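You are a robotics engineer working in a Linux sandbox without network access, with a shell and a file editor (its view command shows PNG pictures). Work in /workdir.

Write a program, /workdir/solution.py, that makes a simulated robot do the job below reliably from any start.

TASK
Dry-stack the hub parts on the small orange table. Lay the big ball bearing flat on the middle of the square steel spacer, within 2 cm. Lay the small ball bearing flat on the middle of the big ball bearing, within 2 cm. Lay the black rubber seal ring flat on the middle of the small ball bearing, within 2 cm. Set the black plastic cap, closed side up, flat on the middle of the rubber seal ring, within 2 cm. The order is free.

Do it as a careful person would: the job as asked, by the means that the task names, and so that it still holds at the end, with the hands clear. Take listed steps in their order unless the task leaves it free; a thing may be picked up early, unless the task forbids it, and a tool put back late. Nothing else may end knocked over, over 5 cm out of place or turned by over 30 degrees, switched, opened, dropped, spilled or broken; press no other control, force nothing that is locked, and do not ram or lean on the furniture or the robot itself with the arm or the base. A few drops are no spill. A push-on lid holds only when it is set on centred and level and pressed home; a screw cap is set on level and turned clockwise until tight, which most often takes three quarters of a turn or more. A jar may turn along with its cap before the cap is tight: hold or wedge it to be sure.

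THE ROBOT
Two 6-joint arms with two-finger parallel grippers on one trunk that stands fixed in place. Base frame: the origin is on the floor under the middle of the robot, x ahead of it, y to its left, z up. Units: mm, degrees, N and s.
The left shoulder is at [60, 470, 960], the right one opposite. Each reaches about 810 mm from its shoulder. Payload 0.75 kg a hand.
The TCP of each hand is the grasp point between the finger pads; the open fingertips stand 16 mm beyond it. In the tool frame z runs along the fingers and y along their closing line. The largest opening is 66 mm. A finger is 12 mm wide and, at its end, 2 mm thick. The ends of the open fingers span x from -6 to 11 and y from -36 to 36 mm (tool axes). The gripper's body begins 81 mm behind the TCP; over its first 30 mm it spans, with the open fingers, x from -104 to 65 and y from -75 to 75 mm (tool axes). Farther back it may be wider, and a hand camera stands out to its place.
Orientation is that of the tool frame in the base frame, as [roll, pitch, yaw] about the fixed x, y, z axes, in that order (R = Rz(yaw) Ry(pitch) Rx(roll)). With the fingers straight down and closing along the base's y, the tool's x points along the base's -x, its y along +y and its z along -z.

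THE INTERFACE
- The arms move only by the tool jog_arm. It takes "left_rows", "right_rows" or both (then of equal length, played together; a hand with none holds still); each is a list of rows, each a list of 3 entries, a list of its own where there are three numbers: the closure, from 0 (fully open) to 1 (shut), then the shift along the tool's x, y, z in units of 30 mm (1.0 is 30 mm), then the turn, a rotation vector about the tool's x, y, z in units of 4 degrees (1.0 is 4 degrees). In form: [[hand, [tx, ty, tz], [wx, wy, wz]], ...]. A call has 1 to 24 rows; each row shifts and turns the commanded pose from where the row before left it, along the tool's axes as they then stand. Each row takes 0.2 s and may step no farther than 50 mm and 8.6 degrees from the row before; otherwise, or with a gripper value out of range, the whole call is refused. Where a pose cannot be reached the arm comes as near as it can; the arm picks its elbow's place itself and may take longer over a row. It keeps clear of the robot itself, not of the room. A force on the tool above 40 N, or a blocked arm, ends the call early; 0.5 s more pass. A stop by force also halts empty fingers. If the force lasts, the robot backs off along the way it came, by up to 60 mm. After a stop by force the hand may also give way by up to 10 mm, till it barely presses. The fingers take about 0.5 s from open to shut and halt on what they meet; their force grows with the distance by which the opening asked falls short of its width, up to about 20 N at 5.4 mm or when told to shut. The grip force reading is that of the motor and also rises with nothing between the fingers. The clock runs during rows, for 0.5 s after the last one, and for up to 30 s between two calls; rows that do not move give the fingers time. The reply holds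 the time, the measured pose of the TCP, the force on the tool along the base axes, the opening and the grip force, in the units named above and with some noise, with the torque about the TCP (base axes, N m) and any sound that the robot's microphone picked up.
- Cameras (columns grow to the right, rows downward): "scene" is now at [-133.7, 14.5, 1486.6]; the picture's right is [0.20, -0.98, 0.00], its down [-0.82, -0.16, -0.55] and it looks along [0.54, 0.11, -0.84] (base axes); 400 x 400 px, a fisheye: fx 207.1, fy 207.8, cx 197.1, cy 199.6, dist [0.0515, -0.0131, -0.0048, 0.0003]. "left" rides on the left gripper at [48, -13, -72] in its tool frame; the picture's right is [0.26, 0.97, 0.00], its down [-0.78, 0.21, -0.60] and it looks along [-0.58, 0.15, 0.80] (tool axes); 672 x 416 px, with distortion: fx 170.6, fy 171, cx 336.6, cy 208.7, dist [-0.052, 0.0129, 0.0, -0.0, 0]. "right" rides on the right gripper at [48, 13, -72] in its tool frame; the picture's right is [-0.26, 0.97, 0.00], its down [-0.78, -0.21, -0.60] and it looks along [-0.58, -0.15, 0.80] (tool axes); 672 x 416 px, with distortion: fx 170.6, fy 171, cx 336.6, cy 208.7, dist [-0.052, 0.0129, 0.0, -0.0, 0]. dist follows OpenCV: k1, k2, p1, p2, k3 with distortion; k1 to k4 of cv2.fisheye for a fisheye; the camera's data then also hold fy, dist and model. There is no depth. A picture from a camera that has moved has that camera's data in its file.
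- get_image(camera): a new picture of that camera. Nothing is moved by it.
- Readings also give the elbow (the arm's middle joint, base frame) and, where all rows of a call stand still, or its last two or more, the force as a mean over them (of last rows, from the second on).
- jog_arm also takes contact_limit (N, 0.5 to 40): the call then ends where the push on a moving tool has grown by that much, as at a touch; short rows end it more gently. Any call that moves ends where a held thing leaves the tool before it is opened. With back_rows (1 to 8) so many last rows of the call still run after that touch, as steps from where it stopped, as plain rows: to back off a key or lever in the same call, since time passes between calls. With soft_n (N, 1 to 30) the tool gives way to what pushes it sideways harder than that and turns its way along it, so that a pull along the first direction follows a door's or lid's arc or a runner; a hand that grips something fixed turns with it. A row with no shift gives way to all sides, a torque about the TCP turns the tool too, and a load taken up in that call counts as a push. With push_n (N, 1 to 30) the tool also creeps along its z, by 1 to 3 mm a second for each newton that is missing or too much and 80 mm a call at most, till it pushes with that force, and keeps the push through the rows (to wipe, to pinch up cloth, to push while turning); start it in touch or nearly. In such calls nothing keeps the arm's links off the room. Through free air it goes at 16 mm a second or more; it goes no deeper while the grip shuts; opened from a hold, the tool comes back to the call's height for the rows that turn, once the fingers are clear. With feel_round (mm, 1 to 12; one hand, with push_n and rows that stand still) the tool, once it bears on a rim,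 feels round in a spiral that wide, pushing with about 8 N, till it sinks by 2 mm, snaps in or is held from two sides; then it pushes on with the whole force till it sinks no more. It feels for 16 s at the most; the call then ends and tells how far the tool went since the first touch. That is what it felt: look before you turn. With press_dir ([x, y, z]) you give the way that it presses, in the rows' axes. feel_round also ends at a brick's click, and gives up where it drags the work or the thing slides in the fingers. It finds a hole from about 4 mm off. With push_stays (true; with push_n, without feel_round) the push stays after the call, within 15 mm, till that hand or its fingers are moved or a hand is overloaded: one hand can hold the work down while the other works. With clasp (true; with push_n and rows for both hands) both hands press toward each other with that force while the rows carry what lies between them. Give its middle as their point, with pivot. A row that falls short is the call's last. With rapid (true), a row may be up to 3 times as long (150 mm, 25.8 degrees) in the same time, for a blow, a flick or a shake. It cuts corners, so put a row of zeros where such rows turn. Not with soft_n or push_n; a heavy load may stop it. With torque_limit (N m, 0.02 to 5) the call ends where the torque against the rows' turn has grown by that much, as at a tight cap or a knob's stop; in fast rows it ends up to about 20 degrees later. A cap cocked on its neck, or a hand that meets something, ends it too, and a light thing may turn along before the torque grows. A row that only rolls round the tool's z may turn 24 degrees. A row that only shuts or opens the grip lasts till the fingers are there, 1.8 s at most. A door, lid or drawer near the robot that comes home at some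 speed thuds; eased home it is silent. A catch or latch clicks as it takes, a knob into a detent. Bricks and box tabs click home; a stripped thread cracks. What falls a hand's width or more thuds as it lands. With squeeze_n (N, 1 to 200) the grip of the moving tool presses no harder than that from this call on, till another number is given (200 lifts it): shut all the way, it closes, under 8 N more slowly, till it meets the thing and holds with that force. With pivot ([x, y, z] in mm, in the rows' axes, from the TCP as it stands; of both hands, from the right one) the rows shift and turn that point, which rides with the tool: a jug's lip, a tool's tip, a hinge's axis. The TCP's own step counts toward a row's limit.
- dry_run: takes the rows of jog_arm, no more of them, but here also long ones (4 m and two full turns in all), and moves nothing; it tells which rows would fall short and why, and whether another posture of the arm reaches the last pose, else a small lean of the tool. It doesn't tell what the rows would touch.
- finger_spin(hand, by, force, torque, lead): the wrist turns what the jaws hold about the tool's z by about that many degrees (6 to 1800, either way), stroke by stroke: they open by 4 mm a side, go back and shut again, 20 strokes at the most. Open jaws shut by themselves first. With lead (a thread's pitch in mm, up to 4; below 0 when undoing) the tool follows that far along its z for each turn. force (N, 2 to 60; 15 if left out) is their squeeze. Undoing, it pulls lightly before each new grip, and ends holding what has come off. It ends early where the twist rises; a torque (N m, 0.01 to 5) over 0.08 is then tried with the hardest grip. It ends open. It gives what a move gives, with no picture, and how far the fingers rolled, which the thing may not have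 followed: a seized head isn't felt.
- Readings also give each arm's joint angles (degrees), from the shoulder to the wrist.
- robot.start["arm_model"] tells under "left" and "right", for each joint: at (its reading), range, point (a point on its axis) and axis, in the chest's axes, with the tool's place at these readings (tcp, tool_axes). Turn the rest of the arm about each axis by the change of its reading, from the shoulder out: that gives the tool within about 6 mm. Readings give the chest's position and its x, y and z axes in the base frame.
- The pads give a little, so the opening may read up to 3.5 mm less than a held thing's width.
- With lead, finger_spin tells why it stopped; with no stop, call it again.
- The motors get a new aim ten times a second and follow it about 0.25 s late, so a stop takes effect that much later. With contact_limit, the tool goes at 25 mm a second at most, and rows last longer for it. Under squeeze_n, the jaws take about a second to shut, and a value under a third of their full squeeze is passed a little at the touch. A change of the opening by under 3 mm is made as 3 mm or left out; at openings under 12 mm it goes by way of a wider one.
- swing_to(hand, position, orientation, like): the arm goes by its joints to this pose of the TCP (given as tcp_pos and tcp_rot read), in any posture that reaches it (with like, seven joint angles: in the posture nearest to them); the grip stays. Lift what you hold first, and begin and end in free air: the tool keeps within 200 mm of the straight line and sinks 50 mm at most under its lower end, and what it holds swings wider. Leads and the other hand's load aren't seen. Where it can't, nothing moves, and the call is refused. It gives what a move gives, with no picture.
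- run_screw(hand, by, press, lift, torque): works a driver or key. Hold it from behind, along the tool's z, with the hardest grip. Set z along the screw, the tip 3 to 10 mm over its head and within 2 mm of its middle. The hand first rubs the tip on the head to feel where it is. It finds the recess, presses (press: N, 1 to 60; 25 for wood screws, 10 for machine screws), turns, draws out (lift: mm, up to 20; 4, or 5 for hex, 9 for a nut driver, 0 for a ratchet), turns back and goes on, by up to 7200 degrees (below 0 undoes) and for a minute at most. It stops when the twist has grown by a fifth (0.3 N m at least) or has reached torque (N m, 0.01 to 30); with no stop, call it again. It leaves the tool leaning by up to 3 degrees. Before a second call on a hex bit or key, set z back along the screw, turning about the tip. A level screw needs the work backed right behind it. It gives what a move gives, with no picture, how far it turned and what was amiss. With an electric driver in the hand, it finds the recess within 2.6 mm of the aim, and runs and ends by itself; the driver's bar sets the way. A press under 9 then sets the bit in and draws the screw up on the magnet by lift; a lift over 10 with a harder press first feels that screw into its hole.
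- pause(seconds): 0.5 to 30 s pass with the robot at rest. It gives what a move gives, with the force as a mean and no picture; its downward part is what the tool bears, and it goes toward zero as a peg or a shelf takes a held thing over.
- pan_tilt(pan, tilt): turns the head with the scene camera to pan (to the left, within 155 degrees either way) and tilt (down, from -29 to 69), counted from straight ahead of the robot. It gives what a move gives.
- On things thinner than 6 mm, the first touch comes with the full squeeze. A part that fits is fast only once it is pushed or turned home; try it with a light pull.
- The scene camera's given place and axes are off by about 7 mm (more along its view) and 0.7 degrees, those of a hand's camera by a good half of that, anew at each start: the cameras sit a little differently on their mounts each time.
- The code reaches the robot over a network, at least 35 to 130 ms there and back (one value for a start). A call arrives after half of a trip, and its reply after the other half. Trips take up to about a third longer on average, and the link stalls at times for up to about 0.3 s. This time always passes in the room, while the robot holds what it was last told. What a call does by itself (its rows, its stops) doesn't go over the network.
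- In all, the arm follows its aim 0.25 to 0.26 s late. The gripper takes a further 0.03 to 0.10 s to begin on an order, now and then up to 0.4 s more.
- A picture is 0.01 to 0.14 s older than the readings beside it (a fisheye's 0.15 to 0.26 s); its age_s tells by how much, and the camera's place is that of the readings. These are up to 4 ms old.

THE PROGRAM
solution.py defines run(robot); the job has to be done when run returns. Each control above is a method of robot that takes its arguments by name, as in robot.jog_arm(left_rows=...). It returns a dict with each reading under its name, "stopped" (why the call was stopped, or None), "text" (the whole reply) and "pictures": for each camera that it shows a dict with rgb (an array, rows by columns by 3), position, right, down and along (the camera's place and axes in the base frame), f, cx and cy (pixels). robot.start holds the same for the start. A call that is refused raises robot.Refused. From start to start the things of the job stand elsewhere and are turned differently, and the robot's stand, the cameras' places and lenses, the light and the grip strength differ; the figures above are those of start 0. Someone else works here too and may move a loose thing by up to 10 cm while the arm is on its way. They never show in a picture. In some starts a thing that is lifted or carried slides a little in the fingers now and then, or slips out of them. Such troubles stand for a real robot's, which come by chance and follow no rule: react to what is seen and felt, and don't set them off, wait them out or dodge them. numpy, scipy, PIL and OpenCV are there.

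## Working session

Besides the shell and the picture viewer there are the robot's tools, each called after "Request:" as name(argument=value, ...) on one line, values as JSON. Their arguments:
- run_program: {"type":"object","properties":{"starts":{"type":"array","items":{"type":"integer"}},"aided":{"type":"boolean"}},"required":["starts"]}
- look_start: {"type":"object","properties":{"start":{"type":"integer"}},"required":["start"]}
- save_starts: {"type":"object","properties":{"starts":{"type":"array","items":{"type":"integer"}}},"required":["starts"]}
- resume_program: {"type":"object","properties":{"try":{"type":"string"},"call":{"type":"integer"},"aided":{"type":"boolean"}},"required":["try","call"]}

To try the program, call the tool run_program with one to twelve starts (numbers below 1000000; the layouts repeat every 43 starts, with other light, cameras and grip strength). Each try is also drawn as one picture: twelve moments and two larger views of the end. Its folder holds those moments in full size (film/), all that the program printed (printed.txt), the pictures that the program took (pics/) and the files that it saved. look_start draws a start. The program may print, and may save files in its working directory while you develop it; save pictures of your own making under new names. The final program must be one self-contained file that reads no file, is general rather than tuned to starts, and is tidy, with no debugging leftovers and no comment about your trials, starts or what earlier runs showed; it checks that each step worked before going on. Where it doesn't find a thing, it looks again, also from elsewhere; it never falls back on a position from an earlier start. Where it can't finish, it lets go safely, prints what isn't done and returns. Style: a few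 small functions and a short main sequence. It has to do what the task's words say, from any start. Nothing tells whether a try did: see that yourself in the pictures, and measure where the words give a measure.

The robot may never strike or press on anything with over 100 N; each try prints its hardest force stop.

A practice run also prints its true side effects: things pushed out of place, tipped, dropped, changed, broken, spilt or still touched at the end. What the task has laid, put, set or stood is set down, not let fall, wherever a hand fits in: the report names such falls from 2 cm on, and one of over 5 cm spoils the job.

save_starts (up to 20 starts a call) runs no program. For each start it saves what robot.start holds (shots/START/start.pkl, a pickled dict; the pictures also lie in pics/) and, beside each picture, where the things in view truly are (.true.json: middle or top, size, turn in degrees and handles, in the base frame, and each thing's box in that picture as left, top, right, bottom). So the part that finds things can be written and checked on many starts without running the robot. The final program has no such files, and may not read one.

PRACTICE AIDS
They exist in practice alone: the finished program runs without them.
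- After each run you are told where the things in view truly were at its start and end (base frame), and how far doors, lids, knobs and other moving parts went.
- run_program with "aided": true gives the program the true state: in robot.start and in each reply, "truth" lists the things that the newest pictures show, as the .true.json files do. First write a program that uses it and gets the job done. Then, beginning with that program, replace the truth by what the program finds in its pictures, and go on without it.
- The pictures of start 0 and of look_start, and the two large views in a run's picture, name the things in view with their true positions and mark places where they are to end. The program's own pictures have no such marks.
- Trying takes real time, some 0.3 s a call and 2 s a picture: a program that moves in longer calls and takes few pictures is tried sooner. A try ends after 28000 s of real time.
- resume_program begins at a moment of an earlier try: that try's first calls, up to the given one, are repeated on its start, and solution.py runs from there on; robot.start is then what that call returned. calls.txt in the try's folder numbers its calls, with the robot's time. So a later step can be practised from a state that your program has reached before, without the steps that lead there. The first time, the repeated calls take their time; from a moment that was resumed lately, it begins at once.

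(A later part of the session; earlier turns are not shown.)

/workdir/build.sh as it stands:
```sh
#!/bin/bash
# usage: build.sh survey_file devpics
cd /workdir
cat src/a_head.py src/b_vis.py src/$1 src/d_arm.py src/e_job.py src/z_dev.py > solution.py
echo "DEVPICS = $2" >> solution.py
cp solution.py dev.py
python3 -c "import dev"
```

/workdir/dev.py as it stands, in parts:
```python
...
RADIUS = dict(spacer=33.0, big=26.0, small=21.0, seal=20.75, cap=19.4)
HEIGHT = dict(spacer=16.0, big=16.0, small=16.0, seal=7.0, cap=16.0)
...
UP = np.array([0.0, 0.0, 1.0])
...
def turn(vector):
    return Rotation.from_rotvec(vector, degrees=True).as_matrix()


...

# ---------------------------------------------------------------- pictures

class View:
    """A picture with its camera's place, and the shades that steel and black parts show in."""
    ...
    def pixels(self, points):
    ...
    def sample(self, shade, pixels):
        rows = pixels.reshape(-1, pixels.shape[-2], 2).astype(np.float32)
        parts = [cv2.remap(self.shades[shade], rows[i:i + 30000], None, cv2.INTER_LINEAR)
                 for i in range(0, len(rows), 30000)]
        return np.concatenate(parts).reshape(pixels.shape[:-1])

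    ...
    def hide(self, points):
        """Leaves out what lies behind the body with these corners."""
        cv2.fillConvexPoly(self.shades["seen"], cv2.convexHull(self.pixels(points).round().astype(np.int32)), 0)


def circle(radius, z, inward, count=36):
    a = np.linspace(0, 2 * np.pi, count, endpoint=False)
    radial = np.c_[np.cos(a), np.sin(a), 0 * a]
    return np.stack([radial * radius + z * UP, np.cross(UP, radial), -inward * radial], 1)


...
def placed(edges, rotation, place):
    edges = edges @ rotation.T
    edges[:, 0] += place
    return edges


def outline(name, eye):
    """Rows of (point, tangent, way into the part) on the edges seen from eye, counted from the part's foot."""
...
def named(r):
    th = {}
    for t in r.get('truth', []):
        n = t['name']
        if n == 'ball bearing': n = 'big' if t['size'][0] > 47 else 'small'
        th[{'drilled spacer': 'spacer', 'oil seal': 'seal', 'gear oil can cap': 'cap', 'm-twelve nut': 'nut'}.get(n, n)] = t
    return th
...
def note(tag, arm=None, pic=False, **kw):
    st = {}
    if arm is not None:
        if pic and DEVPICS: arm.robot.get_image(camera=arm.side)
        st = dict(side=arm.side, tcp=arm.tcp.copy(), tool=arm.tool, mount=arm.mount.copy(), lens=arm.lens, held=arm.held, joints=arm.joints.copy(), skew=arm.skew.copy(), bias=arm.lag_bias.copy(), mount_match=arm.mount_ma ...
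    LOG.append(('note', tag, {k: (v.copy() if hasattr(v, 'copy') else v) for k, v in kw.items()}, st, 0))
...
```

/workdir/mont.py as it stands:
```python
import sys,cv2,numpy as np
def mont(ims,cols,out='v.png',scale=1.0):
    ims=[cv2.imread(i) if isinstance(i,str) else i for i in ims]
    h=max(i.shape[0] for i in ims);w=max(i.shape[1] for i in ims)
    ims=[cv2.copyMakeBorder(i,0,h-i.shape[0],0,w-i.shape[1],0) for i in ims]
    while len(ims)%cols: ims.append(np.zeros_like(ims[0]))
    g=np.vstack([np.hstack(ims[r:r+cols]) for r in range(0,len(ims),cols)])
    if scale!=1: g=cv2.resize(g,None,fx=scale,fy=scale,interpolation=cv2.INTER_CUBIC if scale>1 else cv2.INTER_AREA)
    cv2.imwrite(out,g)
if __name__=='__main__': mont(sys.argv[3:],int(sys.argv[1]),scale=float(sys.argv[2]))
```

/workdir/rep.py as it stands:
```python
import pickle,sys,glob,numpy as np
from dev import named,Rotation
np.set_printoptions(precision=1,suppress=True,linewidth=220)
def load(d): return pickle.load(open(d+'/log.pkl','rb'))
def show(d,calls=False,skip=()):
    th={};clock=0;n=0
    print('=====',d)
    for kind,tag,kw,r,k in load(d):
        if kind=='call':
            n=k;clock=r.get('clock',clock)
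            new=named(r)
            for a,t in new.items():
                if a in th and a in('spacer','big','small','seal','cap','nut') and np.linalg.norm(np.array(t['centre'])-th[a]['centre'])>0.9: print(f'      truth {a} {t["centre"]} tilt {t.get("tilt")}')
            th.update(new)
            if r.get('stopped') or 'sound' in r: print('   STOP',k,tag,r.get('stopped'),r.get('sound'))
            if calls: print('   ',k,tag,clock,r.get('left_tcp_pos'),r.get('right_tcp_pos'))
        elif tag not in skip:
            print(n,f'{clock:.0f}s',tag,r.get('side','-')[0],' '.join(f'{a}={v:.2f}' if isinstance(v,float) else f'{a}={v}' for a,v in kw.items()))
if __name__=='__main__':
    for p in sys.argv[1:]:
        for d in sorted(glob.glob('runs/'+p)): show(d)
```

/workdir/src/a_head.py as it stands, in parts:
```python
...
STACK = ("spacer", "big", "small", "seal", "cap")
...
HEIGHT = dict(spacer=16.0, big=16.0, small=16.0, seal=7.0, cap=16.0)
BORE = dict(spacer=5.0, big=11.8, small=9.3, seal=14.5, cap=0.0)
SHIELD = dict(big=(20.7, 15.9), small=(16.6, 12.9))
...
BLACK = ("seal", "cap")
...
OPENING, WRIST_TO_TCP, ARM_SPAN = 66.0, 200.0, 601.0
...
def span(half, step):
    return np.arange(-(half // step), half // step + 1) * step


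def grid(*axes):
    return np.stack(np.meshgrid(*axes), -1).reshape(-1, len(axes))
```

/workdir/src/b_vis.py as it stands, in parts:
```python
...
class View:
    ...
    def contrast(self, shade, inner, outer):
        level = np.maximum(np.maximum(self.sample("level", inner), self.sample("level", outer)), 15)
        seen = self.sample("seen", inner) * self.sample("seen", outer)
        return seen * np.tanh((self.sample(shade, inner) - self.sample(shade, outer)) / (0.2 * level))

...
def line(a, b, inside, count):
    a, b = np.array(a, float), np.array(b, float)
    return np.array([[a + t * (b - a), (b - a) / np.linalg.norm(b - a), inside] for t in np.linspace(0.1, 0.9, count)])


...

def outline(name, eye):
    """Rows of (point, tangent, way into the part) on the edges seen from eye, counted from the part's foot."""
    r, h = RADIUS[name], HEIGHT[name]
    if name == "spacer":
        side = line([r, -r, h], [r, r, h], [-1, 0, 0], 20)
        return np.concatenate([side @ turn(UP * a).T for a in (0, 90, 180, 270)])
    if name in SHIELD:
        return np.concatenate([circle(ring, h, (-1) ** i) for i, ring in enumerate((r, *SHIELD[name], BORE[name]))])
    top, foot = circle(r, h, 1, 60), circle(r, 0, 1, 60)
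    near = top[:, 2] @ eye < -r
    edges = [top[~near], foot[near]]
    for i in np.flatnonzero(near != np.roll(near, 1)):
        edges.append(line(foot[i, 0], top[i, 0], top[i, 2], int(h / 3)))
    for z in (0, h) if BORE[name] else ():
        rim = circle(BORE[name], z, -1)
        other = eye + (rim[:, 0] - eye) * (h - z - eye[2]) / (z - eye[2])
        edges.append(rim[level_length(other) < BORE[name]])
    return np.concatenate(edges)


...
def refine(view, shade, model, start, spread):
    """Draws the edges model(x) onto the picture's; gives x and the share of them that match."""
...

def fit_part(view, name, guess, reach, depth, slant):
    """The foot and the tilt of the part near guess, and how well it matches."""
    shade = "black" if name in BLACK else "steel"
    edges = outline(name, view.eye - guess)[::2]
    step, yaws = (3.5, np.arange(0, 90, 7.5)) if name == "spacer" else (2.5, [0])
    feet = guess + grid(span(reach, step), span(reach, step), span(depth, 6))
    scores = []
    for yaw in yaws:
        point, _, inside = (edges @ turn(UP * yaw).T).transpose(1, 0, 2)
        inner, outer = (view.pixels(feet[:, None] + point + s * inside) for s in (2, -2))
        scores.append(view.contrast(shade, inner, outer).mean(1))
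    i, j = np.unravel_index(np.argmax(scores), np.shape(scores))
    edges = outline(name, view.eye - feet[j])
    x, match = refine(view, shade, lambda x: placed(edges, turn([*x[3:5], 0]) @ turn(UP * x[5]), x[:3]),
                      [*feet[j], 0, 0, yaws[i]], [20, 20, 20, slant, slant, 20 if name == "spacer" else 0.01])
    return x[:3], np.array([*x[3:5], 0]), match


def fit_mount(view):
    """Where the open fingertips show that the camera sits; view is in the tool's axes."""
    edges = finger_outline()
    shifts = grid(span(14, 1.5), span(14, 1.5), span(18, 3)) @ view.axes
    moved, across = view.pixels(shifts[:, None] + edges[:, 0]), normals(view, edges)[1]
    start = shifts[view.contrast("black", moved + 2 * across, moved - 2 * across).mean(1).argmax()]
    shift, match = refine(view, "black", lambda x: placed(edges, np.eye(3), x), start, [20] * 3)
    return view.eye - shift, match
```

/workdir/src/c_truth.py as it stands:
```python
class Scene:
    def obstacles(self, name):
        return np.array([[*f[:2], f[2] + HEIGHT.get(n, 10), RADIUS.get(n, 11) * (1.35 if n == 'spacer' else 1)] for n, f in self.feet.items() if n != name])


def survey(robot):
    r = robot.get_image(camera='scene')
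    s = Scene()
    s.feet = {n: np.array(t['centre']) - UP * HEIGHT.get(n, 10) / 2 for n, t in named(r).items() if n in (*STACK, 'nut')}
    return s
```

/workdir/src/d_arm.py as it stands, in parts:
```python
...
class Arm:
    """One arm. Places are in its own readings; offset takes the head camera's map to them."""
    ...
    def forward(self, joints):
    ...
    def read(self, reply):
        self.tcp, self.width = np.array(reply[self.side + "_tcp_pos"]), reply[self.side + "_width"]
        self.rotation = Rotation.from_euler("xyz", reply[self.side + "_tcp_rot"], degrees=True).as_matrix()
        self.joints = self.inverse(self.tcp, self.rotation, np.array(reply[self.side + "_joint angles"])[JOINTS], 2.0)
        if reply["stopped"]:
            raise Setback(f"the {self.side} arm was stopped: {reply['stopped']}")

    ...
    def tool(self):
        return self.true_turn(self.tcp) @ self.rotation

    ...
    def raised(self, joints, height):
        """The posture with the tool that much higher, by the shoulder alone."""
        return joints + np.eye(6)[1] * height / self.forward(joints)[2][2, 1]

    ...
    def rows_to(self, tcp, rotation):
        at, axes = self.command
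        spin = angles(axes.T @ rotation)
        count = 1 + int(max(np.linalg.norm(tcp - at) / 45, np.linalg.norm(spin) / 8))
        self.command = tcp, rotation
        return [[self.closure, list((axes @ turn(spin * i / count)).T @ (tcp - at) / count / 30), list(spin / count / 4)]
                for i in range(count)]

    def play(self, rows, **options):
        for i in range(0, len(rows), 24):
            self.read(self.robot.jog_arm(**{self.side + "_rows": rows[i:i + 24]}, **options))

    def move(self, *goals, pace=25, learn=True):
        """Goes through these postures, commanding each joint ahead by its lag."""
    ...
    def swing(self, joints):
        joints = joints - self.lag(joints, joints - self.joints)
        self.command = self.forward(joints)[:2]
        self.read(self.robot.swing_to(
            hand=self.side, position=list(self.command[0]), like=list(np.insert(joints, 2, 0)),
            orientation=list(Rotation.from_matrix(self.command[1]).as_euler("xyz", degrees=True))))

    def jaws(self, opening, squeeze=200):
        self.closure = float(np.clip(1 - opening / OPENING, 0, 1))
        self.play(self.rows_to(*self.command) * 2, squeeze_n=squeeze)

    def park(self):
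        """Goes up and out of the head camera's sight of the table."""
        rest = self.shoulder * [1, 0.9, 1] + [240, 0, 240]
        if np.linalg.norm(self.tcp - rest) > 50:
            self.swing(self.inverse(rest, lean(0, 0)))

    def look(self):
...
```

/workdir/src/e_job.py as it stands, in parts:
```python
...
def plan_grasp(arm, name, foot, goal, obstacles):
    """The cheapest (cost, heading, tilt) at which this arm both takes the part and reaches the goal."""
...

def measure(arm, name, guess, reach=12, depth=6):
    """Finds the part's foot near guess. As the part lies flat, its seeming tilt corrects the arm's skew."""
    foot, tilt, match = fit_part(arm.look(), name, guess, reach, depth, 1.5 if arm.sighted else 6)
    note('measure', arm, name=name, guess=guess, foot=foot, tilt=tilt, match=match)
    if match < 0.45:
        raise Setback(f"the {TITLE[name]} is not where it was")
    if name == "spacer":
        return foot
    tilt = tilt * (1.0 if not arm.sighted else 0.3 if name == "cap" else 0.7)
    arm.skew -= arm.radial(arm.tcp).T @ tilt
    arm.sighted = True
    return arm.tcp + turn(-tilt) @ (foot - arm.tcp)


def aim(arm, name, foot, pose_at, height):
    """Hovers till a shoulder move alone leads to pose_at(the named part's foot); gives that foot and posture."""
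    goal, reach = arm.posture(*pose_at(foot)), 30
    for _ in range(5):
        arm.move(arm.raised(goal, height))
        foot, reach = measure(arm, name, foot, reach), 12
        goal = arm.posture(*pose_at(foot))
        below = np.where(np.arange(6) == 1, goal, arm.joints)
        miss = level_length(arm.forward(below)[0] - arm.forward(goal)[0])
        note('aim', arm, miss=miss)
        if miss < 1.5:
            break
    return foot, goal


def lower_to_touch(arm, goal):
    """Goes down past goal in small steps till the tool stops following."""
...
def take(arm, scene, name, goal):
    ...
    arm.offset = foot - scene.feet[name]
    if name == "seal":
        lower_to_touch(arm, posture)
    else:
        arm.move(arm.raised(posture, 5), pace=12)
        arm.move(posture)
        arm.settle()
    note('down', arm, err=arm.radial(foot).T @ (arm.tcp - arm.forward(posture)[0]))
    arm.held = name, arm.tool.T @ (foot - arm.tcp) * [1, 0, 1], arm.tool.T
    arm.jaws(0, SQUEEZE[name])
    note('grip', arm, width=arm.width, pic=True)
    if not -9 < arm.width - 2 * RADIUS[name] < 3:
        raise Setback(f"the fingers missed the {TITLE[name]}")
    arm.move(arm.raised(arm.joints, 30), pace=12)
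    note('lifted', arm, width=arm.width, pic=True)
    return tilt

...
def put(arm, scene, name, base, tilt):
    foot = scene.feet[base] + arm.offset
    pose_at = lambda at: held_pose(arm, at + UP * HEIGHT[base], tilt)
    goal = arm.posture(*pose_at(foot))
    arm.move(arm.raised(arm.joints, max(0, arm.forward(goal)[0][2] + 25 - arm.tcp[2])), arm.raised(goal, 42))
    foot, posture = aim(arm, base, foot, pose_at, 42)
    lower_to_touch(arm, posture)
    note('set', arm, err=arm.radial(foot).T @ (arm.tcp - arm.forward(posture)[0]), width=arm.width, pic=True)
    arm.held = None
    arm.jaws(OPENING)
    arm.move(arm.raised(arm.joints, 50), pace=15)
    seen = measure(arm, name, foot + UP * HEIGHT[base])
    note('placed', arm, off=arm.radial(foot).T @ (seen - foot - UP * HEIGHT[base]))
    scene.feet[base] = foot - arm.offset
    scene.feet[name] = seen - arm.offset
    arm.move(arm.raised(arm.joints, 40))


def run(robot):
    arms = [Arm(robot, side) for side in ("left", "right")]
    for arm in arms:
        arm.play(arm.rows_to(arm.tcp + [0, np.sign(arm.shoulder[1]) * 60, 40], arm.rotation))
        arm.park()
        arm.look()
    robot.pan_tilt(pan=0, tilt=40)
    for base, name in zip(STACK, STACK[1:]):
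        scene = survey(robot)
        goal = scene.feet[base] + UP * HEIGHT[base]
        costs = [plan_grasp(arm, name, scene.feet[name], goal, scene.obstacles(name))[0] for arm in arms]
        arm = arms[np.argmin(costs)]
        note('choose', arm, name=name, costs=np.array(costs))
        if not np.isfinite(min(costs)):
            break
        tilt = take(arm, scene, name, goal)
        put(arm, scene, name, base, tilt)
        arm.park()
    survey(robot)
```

```bash
cd /workdir; python3 rep.py '007_*'
```

```text
===== runs/007_start0
8 6s choose l name=big costs=[2.8 2.8]
11 10s measure l name=big guess=[303.  36. 985.] foot=[306.4  48.2 980.3] tilt=[2.  0.7 0. ] match=0.92
11 10s plan l cost=2.80 heading=-59.79 tilt=28 offset=[ 4.8  8.  -4.3] skew=[-0.4 -2.1  0. ]
14 13s measure l name=big guess=[307.8  44.  980.7] foot=[307.5  44.3 981.6] tilt=[0.  0.2 0. ] match=0.91
14 13s aim l miss=0.87
17 17s down l err=[-0.5  0.6 -1.2]
      truth seal [467.0, 195.0, 989.0] tilt 0
19 19s grip l width=50.90
      truth big [302.0, 39.0, 1023.0] tilt 3
21 20s lifted l width=50.90
      truth big [416.0, 22.0, 1046.0] tilt 4
      truth big [416.0, 23.0, 1049.0] tilt 4
      truth big [416.0, 23.0, 1051.0] tilt 4
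24 24s measure l name=spacer guess=[422.7  26.2 981.6] foot=[415.3  29.  979.7] tilt=[0.1 0.  0. ] match=0.96
24 24s aim l miss=5.86
      truth big [409.0, 26.0, 1047.0] tilt 4
26 26s measure l name=spacer guess=[415.3  29.  979.7] foot=[414.3  29.9 980.9] tilt=[0.1 0.2 0. ] match=0.96
26 26s aim l miss=0.75
      truth big [411.0, 23.0, 1015.0] tilt 1
      truth big [411.0, 23.0, 1009.0] tilt 0
28 29s lower l depth=0 dz=0.64
29 30s lower l depth=4 dz=0.74
31 31s set l err=[-0.5 -0.1  0.5] width=50.90
34 35s measure l name=big guess=[414.3  29.9 996.9] foot=[413.6  30.2 997.8] tilt=[-0.   0.3  0. ] match=0.86
34 35s placed l off=[-0.5 -0.1  0.8]
37 39s choose r name=small costs=[13.6  2.8]
40 42s measure r name=small guess=[ 496. -121.  985.] foot=[ 496.  -134.8  979.6] tilt=[-2.7  1.6  0. ] match=0.92
40 42s plan r cost=2.80 heading=37.81 tilt=28 offset=[ 3.2 -8.2 -5. ] skew=[ 1.1 -2.9  0. ]
43 45s measure r name=small guess=[ 499.2 -129.2  980. ] foot=[ 497.8 -129.3  980.8] tilt=[-0.1 -0.2  0. ] match=0.92
43 45s aim r miss=2.18
45 46s measure r name=small guess=[ 497.6 -129.2  980.8] foot=[ 497.5 -129.5  980.6] tilt=[-0.2 -0.1  0. ] match=0.91
45 46s aim r miss=2.19
47 48s measure r name=small guess=[ 497.4 -129.4  980.6] foot=[ 498.1 -128.9  980.2] tilt=[-0.   0.1  0. ] match=0.92
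47 48s aim r miss=1.15
50 52s down r err=[ 0.3  0.  -0.2]
      truth small [495.0, -120.0, 993.0] tilt 0
52 53s grip r width=40.10
      truth small [492.0, -122.0, 1020.0] tilt 3
54 55s lifted r width=40.10
      truth small [403.0, 20.0, 1064.0] tilt 4
      truth small [405.0, 20.0, 1065.0] tilt 4
57 60s measure r name=big guess=[413.2  15.2 996.2] foot=[414.   12.8 997.3] tilt=[-0.1  0.1  0. ] match=0.83
57 60s aim r miss=1.93
      truth small [405.0, 18.0, 1073.0] tilt 4
59 61s measure r name=big guess=[414.1  12.9 997.3] foot=[414.2  12.8 996.8] tilt=[-0.2  0.1  0. ] match=0.86
59 61s aim r miss=0.60
      truth small [408.0, 23.0, 1027.0] tilt 0
      truth small [408.0, 22.0, 1025.0] tilt 1
61 64s lower r depth=0 dz=-0.60
      truth small [409.0, 24.0, 1025.0] tilt 0
62 66s lower r depth=4 dz=-0.80
      truth small [409.0, 24.0, 1026.0] tilt 0
64 67s set r err=[ 0.8  0.5 -0.2] width=40.10
      truth small [409.0, 24.0, 1025.0] tilt 0
67 70s measure r name=small guess=[ 414.3   13.  1012.8] foot=[ 412.7   14.3 1012.6] tilt=[-0.1  0.2  0. ] match=0.91
67 70s placed r off=[ 0.2  1.9 -0.3]
70 73s choose l name=seal costs=[2.8 inf]
73 76s measure l name=seal guess=[471.7 203.2 982.1] foot=[468.8 199.8 980.4] tilt=[ 0.1 -0.   0. ] match=0.98
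73 76s plan l cost=2.80 heading=-33.45 tilt=28 offset=[ 1.8  4.8 -5.1] skew=[-0.1 -2.4  0. ]
76 80s measure l name=seal guess=[468.8 199.8 980.4] foot=[468.4 199.9 981.5] tilt=[-0.1  0.1  0. ] match=0.96
76 80s aim l miss=1.21
78 83s lower l depth=0 dz=1.67
79 84s lower l depth=4 dz=-0.53
80 85s lower l depth=8 dz=-0.53
81 87s down l err=[ 0.3  0.1 -0.7]
83 89s grip l width=41.30
      truth seal [464.0, 198.0, 1020.0] tilt 3
85 91s lifted l width=41.30
      truth seal [402.0, 27.0, 1077.0] tilt 4
      truth seal [403.0, 28.0, 1078.0] tilt 4
88 95s measure l name=small guess=[ 410.4   28.9 1013. ] foot=[ 412.1   31.5 1014.8] tilt=[-0.1 -0.   0. ] match=0.84
88 95s aim l miss=2.17
      truth seal [404.0, 30.0, 1080.0] tilt 4
90 96s measure l name=small guess=[ 412.    31.6 1014.8] foot=[ 411.9   31.5 1014.4] tilt=[0.1 0.1 0. ] match=0.85
90 96s aim l miss=0.96
      truth seal [409.0, 26.0, 1039.0] tilt 0
92 100s lower l depth=0 dz=1.21
      truth seal [409.0, 27.0, 1037.0] tilt 0
93 101s lower l depth=4 dz=-0.79
      truth small [409.0, 23.0, 1025.0] tilt 0
      truth seal [409.0, 26.0, 1036.0] tilt 0
94 102s lower l depth=8 dz=-0.99
      truth seal [409.0, 26.0, 1037.0] tilt 0
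96 103s set l err=[-0.   1.4 -1.2] width=41.30
      truth seal [409.0, 26.0, 1036.0] tilt 0
99 107s measure l name=seal guess=[ 412.    31.5 1030.4] foot=[ 413.2   32.4 1029. ] tilt=[ 0.1 -0.2  0. ] match=0.79
99 107s placed l off=[-0.1  1.3 -1.5]
102 111s choose l name=cap costs=[2.8 6.3]
105 114s measure l name=cap guess=[532.4  71.9 981. ] foot=[533.3  72.9 982.2] tilt=[ 0.1 -0.   0. ] match=0.89
105 114s plan l cost=2.80 heading=-39.99 tilt=28 offset=[ 2.3  5.8 -2.8] skew=[-0.2 -2.4  0. ]
108 116s measure l name=cap guess=[533.3  72.8 982.2] foot=[532.7  72.9 982.4] tilt=[0.  0.3 0. ] match=0.88
108 116s aim l miss=1.84
110 118s measure l name=cap guess=[532.8  72.9 982.4] foot=[533.3  73.  982.4] tilt=[ 0.1 -0.   0. ] match=0.86
110 118s aim l miss=0.98
113 122s down l err=[-1.2  0.7 -0.3]
115 124s grip l width=38.20
      truth cap [530.0, 70.0, 1021.0] tilt 3
117 126s lifted l width=38.20
      truth cap [406.0, 33.0, 1098.0] tilt 5
      truth cap [404.0, 31.0, 1087.0] tilt 4
120 131s measure l name=seal guess=[ 411.3   31.9 1029.9] foot=[ 413.1   32.5 1029.7] tilt=[0.1 0.1 0. ] match=0.84
120 131s aim l miss=0.97
      truth cap [410.0, 26.0, 1052.0] tilt 1
      truth cap [409.0, 25.0, 1048.0] tilt 0
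122 134s lower l depth=0 dz=0.48
      truth small [410.0, 23.0, 1025.0] tilt 0
      truth seal [409.0, 26.0, 1037.0] tilt 0
123 135s lower l depth=4 dz=0.48
      truth seal [410.0, 26.0, 1036.0] tilt 0
      truth seal [410.0, 25.0, 1036.0] tilt 0
125 136s set l err=[ 0.4 -0.6  0.2] width=38.20
128 141s measure l name=cap guess=[ 413.2   32.4 1036.7] foot=[ 411.1   33.8 1038.2] tilt=[-0.3  0.2  0. ] match=0.79
128 141s placed l off=[-2.4 -0.6  1.5]
===== runs/007_start2
8 7s choose r name=big costs=[4.2 2.8]
11 10s measure r name=big guess=[381.  56. 985.] foot=[386.4  55.9 987.3] tilt=[-2.1 -5.3  0. ] match=0.98
11 10s plan r cost=2.80 heading=59.17 tilt=28 offset=[-4.8  3.9  2.1] skew=[5.6 1.  0. ]
14 13s measure r name=big guess=[376.2  59.9 987.1] foot=[376.1  60.6 987.9] tilt=[-0.1  0.2  0. ] match=0.97
14 13s aim r miss=0.78
17 17s down r err=[ 0.5  0.4 -0.3]
      truth big [380.0, 56.0, 993.0] tilt 0
      truth seal [379.0, -7.0, 989.0] tilt 0
19 18s grip r width=50.00
      truth big [379.0, 55.0, 1021.0] tilt 3
21 20s lifted r width=50.00
      truth big [504.0, -49.0, 1048.0] tilt 4
      truth big [505.0, -50.0, 1052.0] tilt 4
      truth big [505.0, -51.0, 1052.0] tilt 4
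24 24s measure r name=spacer guess=[504.3 -42.3 987.9] foot=[504.8 -42.3 987.1] tilt=[-0.2  0.3  0. ] match=0.98
24 24s aim r miss=0.77
      truth big [509.0, -47.0, 1010.0] tilt 2
      truth big [509.0, -46.0, 1010.0] tilt 2
26 28s lower r depth=0 dz=4.33
      truth big [509.0, -46.0, 1009.0] tilt 0
27 29s lower r depth=4 dz=3.53
29 30s set r err=[ 0.3 -0.4  3.6] width=49.80
32 33s measure r name=big guess=[ 504.8  -42.3 1003.1] foot=[ 504.6  -41.9 1004.5] tilt=[-0.3  0.3  0. ] match=0.87
32 33s placed r off=[0.5 0.5 1.4]
35 37s choose r name=small costs=[4.4 2.8]
38 40s measure r name=small guess=[ 405.3 -104.3  987.9] foot=[ 406.1 -104.1  989.7] tilt=[-0.  -0.2  0. ] match=0.99
38 40s plan r cost=2.80 heading=46.61 tilt=28 offset=[-4.1  5.   4.7] skew=[5.6 0.6 0. ]
41 43s measure r name=small guess=[ 405.9 -104.   989.7] foot=[ 406.4 -103.9  989. ] tilt=[0.1 0.1 0. ] match=0.99
41 43s aim r miss=0.89
44 47s down r err=[-0.6  0.1 -1.2]
      truth small [410.0, -108.0, 994.0] tilt 0
46 49s grip r width=40.20
      truth small [408.0, -110.0, 1023.0] tilt 4
48 51s lifted r width=40.20
      truth small [505.0, -48.0, 1063.0] tilt 3
51 55s measure r name=big guess=[ 505.5  -41.  1005. ] foot=[ 504.8  -41.7 1004.3] tilt=[-0.   0.2  0. ] match=0.78
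51 55s aim r miss=0.59
      truth small [508.0, -46.0, 1025.0] tilt 1
      truth small [509.0, -46.0, 1025.0] tilt 1
53 58s lower r depth=0 dz=1.62
      truth small [510.0, -45.0, 1025.0] tilt 1
54 59s lower r depth=4 dz=1.22
      truth small [510.0, -44.0, 1025.0] tilt 1
56 60s set r err=[1.2 0.  1.3] width=40.00
59 63s measure r name=small guess=[ 505.   -41.7 1020.3] foot=[ 505.4  -39.9 1020.4] tilt=[-0.   0.1  0. ] match=0.94
59 63s placed r off=[1.6 0.9 0.1]
62 67s choose r name=seal costs=[4.4 2.8]
65 70s measure r name=seal guess=[375.5  -2.  989.5] foot=[375.8  -0.7 987.1] tilt=[ 0.1 -0.5  0. ] match=0.97
65 70s plan r cost=2.80 heading=56.10 tilt=28 offset=[-3.9  6.1  1.5] skew=[5.7 0.7 0. ]
68 73s measure r name=seal guess=[375.1  -0.9 987. ] foot=[375.5  -0.8 987.1] tilt=[-0.  -0.1  0. ] match=0.97
68 73s aim r miss=1.43
70 76s lower r depth=0 dz=-0.14
71 77s lower r depth=4 dz=-0.14
72 79s down r err=[ 0.8 -0.1  0.3]
      truth seal [378.0, -7.0, 989.0] tilt 0
74 81s grip r width=41.20
      truth seal [377.0, -9.0, 1016.0] tilt 3
76 82s lifted r width=41.20
      truth seal [505.0, -47.0, 1073.0] tilt 4
      truth seal [505.0, -46.0, 1075.0] tilt 4
79 87s measure r name=small guess=[ 506.4  -37.8 1018.6] foot=[ 505.7  -40.  1020. ] tilt=[0.  0.3 0. ] match=0.89
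79 87s aim r miss=2.05
      truth seal [503.0, -49.0, 1085.0] tilt 4
81 88s measure r name=small guess=[ 506.   -40.  1020.1] foot=[ 505.8  -39.9 1020.2] tilt=[0.1 0.  0. ] match=0.91
81 88s aim r miss=0.69
      truth seal [508.0, -44.0, 1039.0] tilt 0
      truth seal [508.0, -45.0, 1038.0] tilt 1
83 91s lower r depth=0 dz=-0.35
      truth seal [508.0, -44.0, 1037.0] tilt 1
84 92s lower r depth=4 dz=-1.45
      truth seal [509.0, -44.0, 1036.0] tilt 0
86 94s set r err=[ 0.6  0.4 -2. ] width=41.20
89 97s measure r name=seal guess=[ 505.8  -40.  1036.2] foot=[ 505.5  -38.6 1034.1] tilt=[ 0.1 -0.1  0. ] match=0.78
89 97s placed r off=[ 0.6  1.3 -2.2]
92 100s choose r name=cap costs=[inf  3.]
95 103s measure r name=cap guess=[ 558.4 -122.8  986.6] foot=[ 558.7 -124.3  987.3] tilt=[-0.   0.2  0. ] match=0.90
95 103s plan r cost=3.00 heading=34.72 tilt=30 offset=[-3.2  4.7  2.4] skew=[5.5 0.7 0. ]
98 106s measure r name=cap guess=[ 558.8 -124.3  987.4] foot=[ 558.9 -123.5  987.4] tilt=[0.1 0.1 0. ] match=0.91
98 106s aim r miss=1.55
100 108s measure r name=cap guess=[ 558.9 -123.5  987.4] foot=[ 558.9 -123.9  987.6] tilt=[-0.1  0.1  0. ] match=0.90
100 108s aim r miss=1.05
103 112s down r err=[ 1.3 -0.7  2.9]
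105 114s grip r width=38.00
      truth cap [560.0, -130.0, 1026.0] tilt 3
107 116s lifted r width=38.00
      truth cap [504.0, -48.0, 1090.0] tilt 3
      truth cap [504.0, -48.0, 1088.0] tilt 3
110 120s measure r name=seal guess=[ 505.9  -38.9 1035.1] foot=[ 505.8  -39.  1034.6] tilt=[ 0.3 -0.1  0. ] match=0.78
110 120s aim r miss=0.40
      truth cap [508.0, -43.0, 1052.0] tilt 0
      truth cap [509.0, -44.0, 1048.0] tilt 0
112 123s lower r depth=0 dz=0.73
      truth small [511.0, -43.0, 1025.0] tilt 0
      truth seal [510.0, -43.0, 1036.0] tilt 0
      truth cap [510.0, -43.0, 1048.0] tilt 0
113 124s lower r depth=4 dz=-0.07
      truth seal [509.0, -43.0, 1036.0] tilt 0
115 126s set r err=[ 1.  -0.5  0.3] width=38.00
118 129s measure r name=cap guess=[ 505.7  -39.3 1041.6] foot=[ 496.5  -45.7 1050.7] tilt=[ 0.2 -0.2  0. ] match=0.46
118 129s placed r off=[-11.2   1.8   9.1]
```

View /workdir/runs/007_start0/film.png

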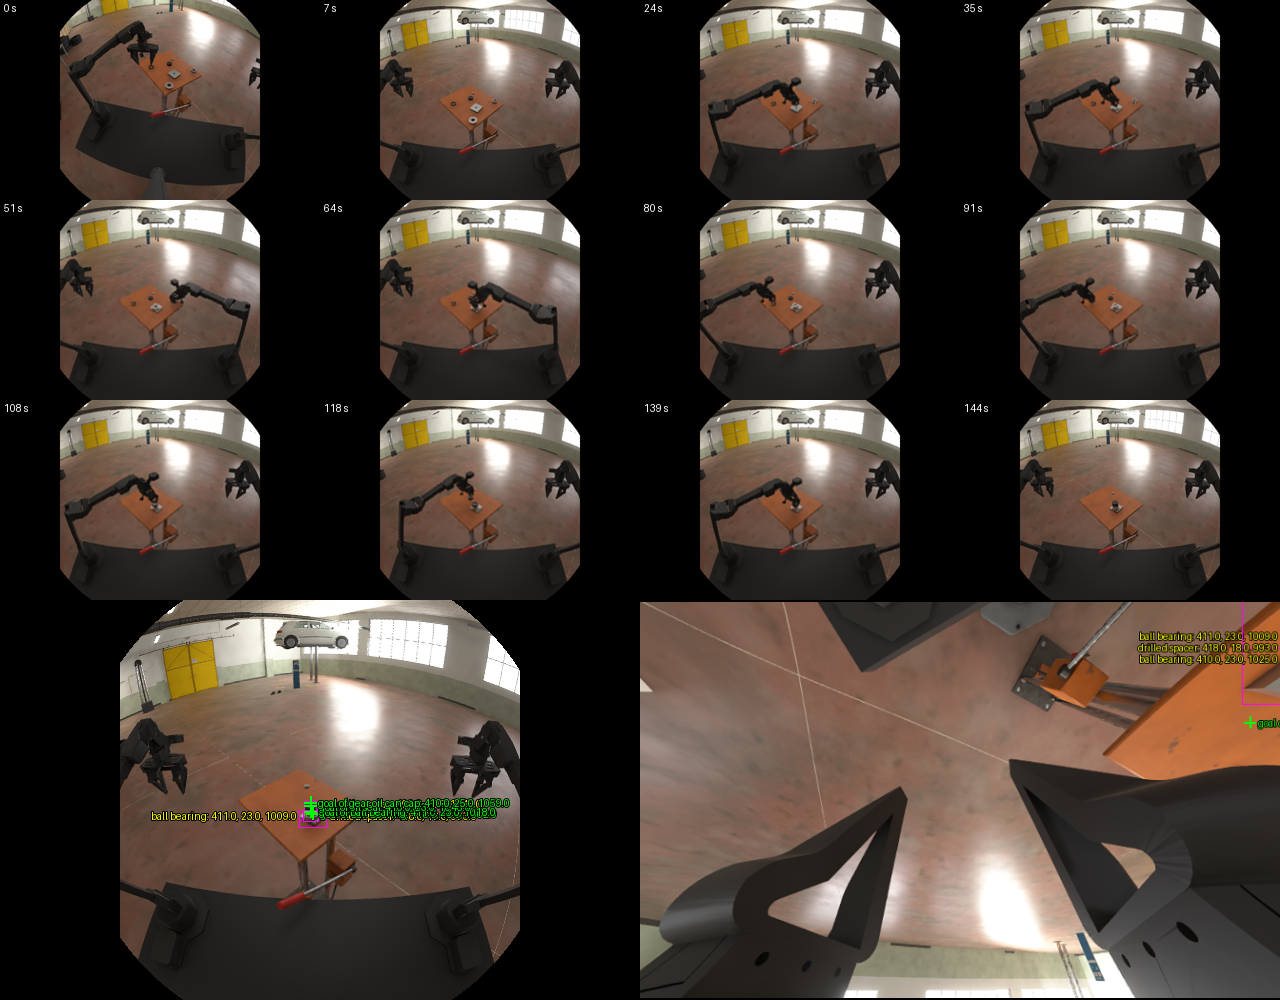

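```bash
cd /workdir; cat > ov.py <<'E'
import pickle,sys,glob,cv2
from dev import *
from mont import mont
def load(d): return pickle.load(open(d+'/log.pkl','rb'))
def mkview(pic,st):
    v=View(pic,st['tcp']+st['tool']@st['mount'],st['lens']@st['tool'].T)
    if st['held']:
        name,foot,axes=st['held']
        rims=np.concatenate([circle(RADIUS[name]+1.5,z,1)[:,0] for z in(-1,HEIGHT[name]+1)])
        v.hide(st['tcp']+(foot+rims@axes.T)@st['tool'].T)
    return v
def crop(v,centre,edges=(),sz=150,k=2,txt=''):
    c=v.pixels(np.array([centre]))[0].round().astype(int)
    rgb=v.data['rgb'];g=min(2.5,200/max(np.percentile(rgb,90),1))
    im=cv2.copyMakeBorder(np.clip(255*(rgb[...,::-1]*max(g,1)/255.)**.7,0,255).astype('uint8'),sz,sz,sz,sz,0)
    c=np.clip(c,0,[rgb.shape[1]-1,rgb.shape[0]-1]);o=c-sz//2
    im=cv2.resize(im[o[1]+sz:o[1]+2*sz,o[0]+sz:o[0]+2*sz],None,fx=k,fy=k,interpolation=cv2.INTER_CUBIC)
    for e,col in zip(edges,[(0,255,0),(255,255,0),(255,0,255)]):
        px=v.pixels(e[:,0])
        for p,s in zip(px,v.sample('seen',px)):
            if s>.5 or col!=(0,255,0): cv2.circle(im,tuple(np.clip(((p-o+.5)*k-.5),-1e4,1e4).round().astype(int)),1,col,-1)
    if v.data['model']!='fisheye': im=im[::-1,::-1].copy()
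    cv2.putText(im,txt,(2,12),0,.42,(255,255,255),1); return im
def items(d):
    pic={};th={};n=0
    for kind,tag,kw,r,k in load(d):
        if kind=='call':
            n=k;pic.update(r.get('pictures') or {});th.update(named(r))
        else: yield n,tag,kw,r,pic,th
if __name__=='__main__':
    ims=[]
    for d in sorted(glob.glob('runs/'+sys.argv[1])):
        for n,tag,kw,st,pic,th in items(d):
            if tag=='measure' and (len(sys.argv)<3 or kw['name'] in sys.argv[2]):
                v=mkview(pic[st['side']],st); e=[placed(outline(kw['name'],v.eye-kw['foot']),turn(kw['tilt']),kw['foot'])] if kw['name']!='spacer' else []
                ims.append(crop(v,kw['foot']+UP*10,e,txt=f"{d[-8:]} {n} {kw['name']} {kw['match']:.2f}"))
    mont(ims[:30],6)
E
python3 ov.py '007_start0'
```

```text
(no output)
```

View /workdir/v.png

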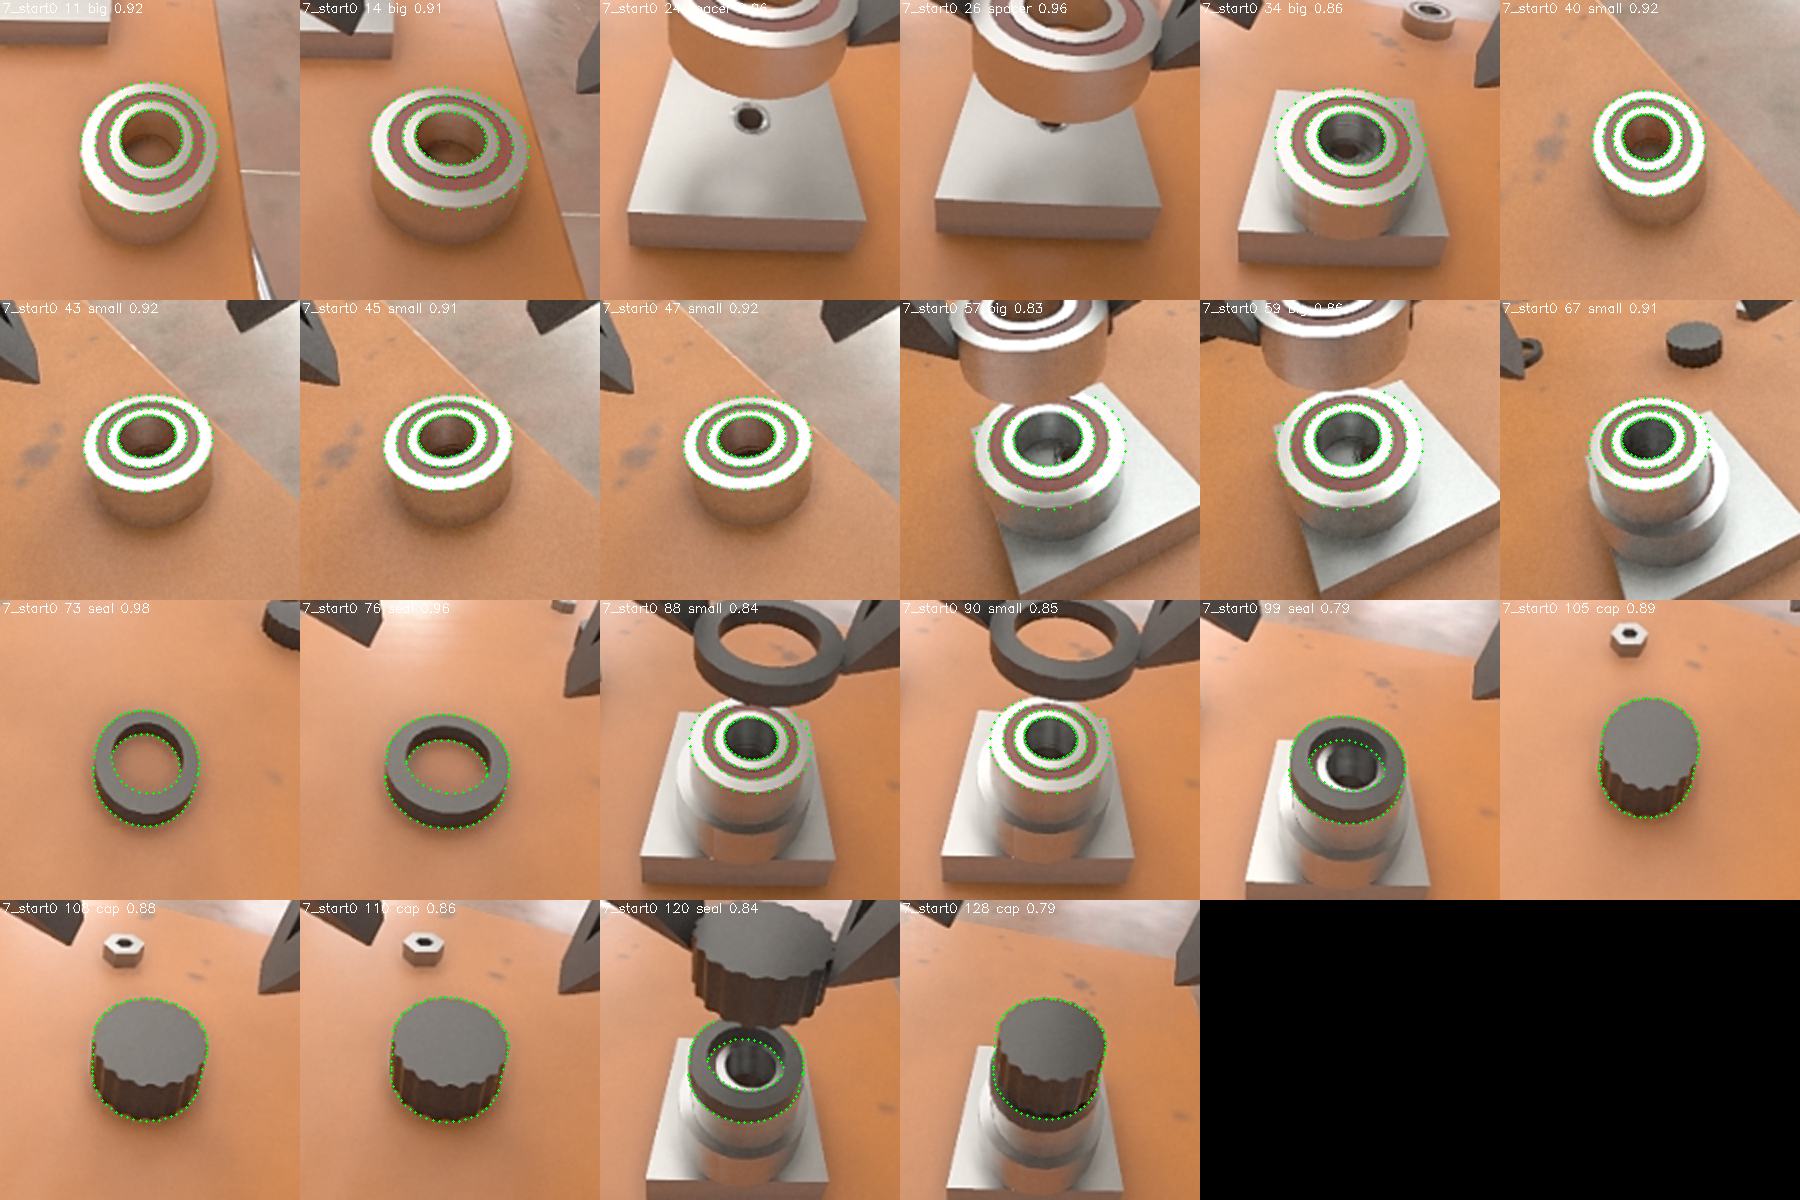

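```bash
cd /workdir; python3 - <<'E'
import re
p='src/b_vis.py';s=open(p).read()
s=s.replace('''        side = line([r, -r, h], [r, r, h], [-1, 0, 0], 20)
        return np.concatenate([side @ turn(UP * a).T for a in (0, 90, 180, 270)])
''','''        sides = [line([r, -r, z], [r, r, z], [-1, 0, 0], 16) @ turn(UP * a).T for z in (h, 0) for a in (0, 90, 180, 270)]
        seen = sides[:4] + [side for side in sides[4:] if side[0, 2] @ eye < -r]
        return np.concatenate([*seen, circle(BORE[name], h, -1, 16)])
''')
s=s.replace('''    top, foot = circle(r, h, 1, 60), circle(r, 0, 1, 60)
''','''    top = circle(r, h, 1, 60)
    foot = circle(RADIUS["seal"], -HEIGHT["seal"], 1, 60) if name == "cap" and stacked else circle(r, 0, 1, 60)
''')
s=s.replace('def outline(name, eye):','def outline(name, eye, stacked=False):')
a=s.index('def fit_part');b=s.index('def fit_mount')
s=s[:a]+'''def fit_part(view, name, guess, reach, depth, slant, stacked=False):
    """The foot and the tilt of the part near guess, and how well it matches."""
    shade = "black" if name in BLACK else "steel"
    yaws = np.arange(0, 90, 6) if name == "spacer" else [0]
    feet = guess + grid(span(reach, 2.5), span(reach, 2.5), span(depth, 6))
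    scores = []
    for yaw in yaws:
        point, _, inside = (outline(name, (view.eye - guess) @ turn(UP * yaw), stacked)[::2] @ turn(UP * yaw).T).transpose(1, 0, 2)
        inner, outer = (view.pixels(feet[:, None] + point + s * inside) for s in (2, -2))
        scores.append(view.contrast(shade, inner, outer).mean(1))
    i, j = np.unravel_index(np.argmax(scores), np.shape(scores))
    edges = outline(name, (view.eye - feet[j]) @ turn(UP * yaws[i]), stacked)
    x, match = refine(view, shade, lambda x: placed(edges, turn([*x[3:5], 0]) @ turn(UP * x[5]), x[:3]),
                      [*feet[j], 0, 0, yaws[i]], [20, 20, 20, slant, slant, 20 if name == "spacer" else 0.01])
    return x[:3], np.array([*x[3:5], 0]), match


'''+s[b:]
open(p,'w').write(s)
p='src/a_head.py';s=open(p).read()
s=s.replace('BORE = dict(spacer=5.0','BORE = dict(spacer=4.2');open(p,'w').write(s)
p='src/e_job.py';s=open(p).read()
s=s.replace('def measure(arm, name, guess, reach=12, depth=6):','def measure(arm, name, guess, reach=12, depth=6, stacked=False):')
s=s.replace('1.5 if arm.sighted else 6)','1.5 if arm.sighted else 6, stacked)')
s=s.replace('seen = measure(arm, name, foot + UP * HEIGHT[base])','seen = measure(arm, name, foot + UP * HEIGHT[base], depth=0, stacked=True)')
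s=s.replace('''    goal, reach = arm.posture(*pose_at(foot)), 30
''','''    goal, reach = arm.posture(*pose_at(foot)), 25
''')
s=s.replace('''    arm.move(arm.raised(arm.joints, max(0, arm.forward(goal)[0][2] + 25 - arm.tcp[2])), arm.raised(goal, 42))
    foot, posture = aim(arm, base, foot, pose_at, 42)
''','''    height = 55 if base == "spacer" else 42
    arm.move(arm.raised(arm.joints, max(0, arm.forward(goal)[0][2] + 25 - arm.tcp[2])), arm.raised(goal, height))
    foot, posture = aim(arm, base, foot, pose_at, height)
''')
s=s.replace('''    arm.held = name, arm.tool.T''','''    arm.origin = arm.joints
    arm.held = name, arm.tool.T''')
s=s[:s.index('def run(robot)')]+'''def back_off(arm):
    """Sets down what the hand still holds where it came from, lets go and parks."""
    arm.swing(arm.raised(arm.joints, 10 if arm.held and arm.width > 25 else 30))
    if arm.held and arm.width > 25:
        arm.move(arm.raised(arm.origin, max(30, arm.tcp[2] - arm.forward(arm.origin)[0][2])))
        lower_to_touch(arm, arm.origin)
    arm.held = None
    arm.jaws(OPENING)
    arm.move(arm.raised(arm.joints, 70))
    arm.park()


def run(robot):
    arms = [Arm(robot, side) for side in ("left", "right")]
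    for arm in arms:
        arm.play(arm.rows_to(arm.tcp + [0, np.sign(arm.shoulder[1]) * 60, 40], arm.rotation))
        arm.park()
        arm.look()
    robot.pan_tilt(pan=0, tilt=40)
    built, feet = 1, {}
    for _ in range(8):
        scene = survey(robot)
        feet.update(scene.feet); scene.feet = feet
        if built == len(STACK):
            break
        base, name = STACK[built - 1:built + 1]
        goal = scene.feet[base] + UP * HEIGHT[base]
        costs = [plan_grasp(arm, name, scene.feet[name], goal, scene.obstacles(name))[0] for arm in arms]
        arm = arms[np.argmin(costs)]
        note('choose', arm, name=name, costs=np.array(costs))
        if not np.isfinite(min(costs)):
            break
        try:
            tilt = take(arm, scene, name, goal)
            put(arm, scene, name, base, tilt)
            built += 1
            arm.park()
        except Setback as setback:
            note('setback', arm, why=str(setback), width=arm.width, pic=True)
            print(setback)
            back_off(arm)
'''
open(p,'w').write(s)
E
./build.sh c_truth.py True; cat > t8.py <<'E'
from ov import *
import time
for d in sorted(glob.glob('runs/'+sys.argv[1])):
    for n,tag,kw,st,pic,th in items(d):
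        if tag=='measure' and (kw['name']=='spacer' or kw['name']=='cap' and kw['guess'][2]>1020):
            v=mkview(pic[st['side']],st);t0=time.time()
            print(d,n,kw['name'],kw['foot'],fit_part(v,kw['name'],kw['guess'],25,6 if kw['name']=='spacer' else 0,1.5,True),time.time()-t0)
E
python3 t8.py '007*'
```

```text
runs/007_start0 24 spacer [415.3  29.  979.7] (array([421.5,  24.6, 979.6]), array([0.2, 0.2, 0. ]), np.float64(0.9419132661929515)) 0.179215669631958
runs/007_start0 26 spacer [414.3  29.9 980.9] (array([421.8,  24.6, 980.8]), array([0. , 0.3, 0. ]), np.float64(0.9848072210878395)) 0.17065024375915527
runs/007_start0 128 cap [ 411.1   33.8 1038.2] (array([ 413. ,   32. , 1036.4]), array([ 0.4, -0.2,  0. ]), np.float64(0.8725571677884615)) 0.01040959358215332
runs/007_start2 24 spacer [504.8 -42.3 987.1] (array([504.9, -42.1, 987. ]), array([0. , 0.1, 0. ]), np.float64(0.8149963380815939)) 0.19695615768432617
runs/007_start2 118 cap [ 496.5  -45.7 1050.7] (array([ 506. ,  -39.1, 1041.5]), array([ 0.2, -0.1,  0. ]), np.float64(0.9091871591579468)) 0.010426998138427734
```

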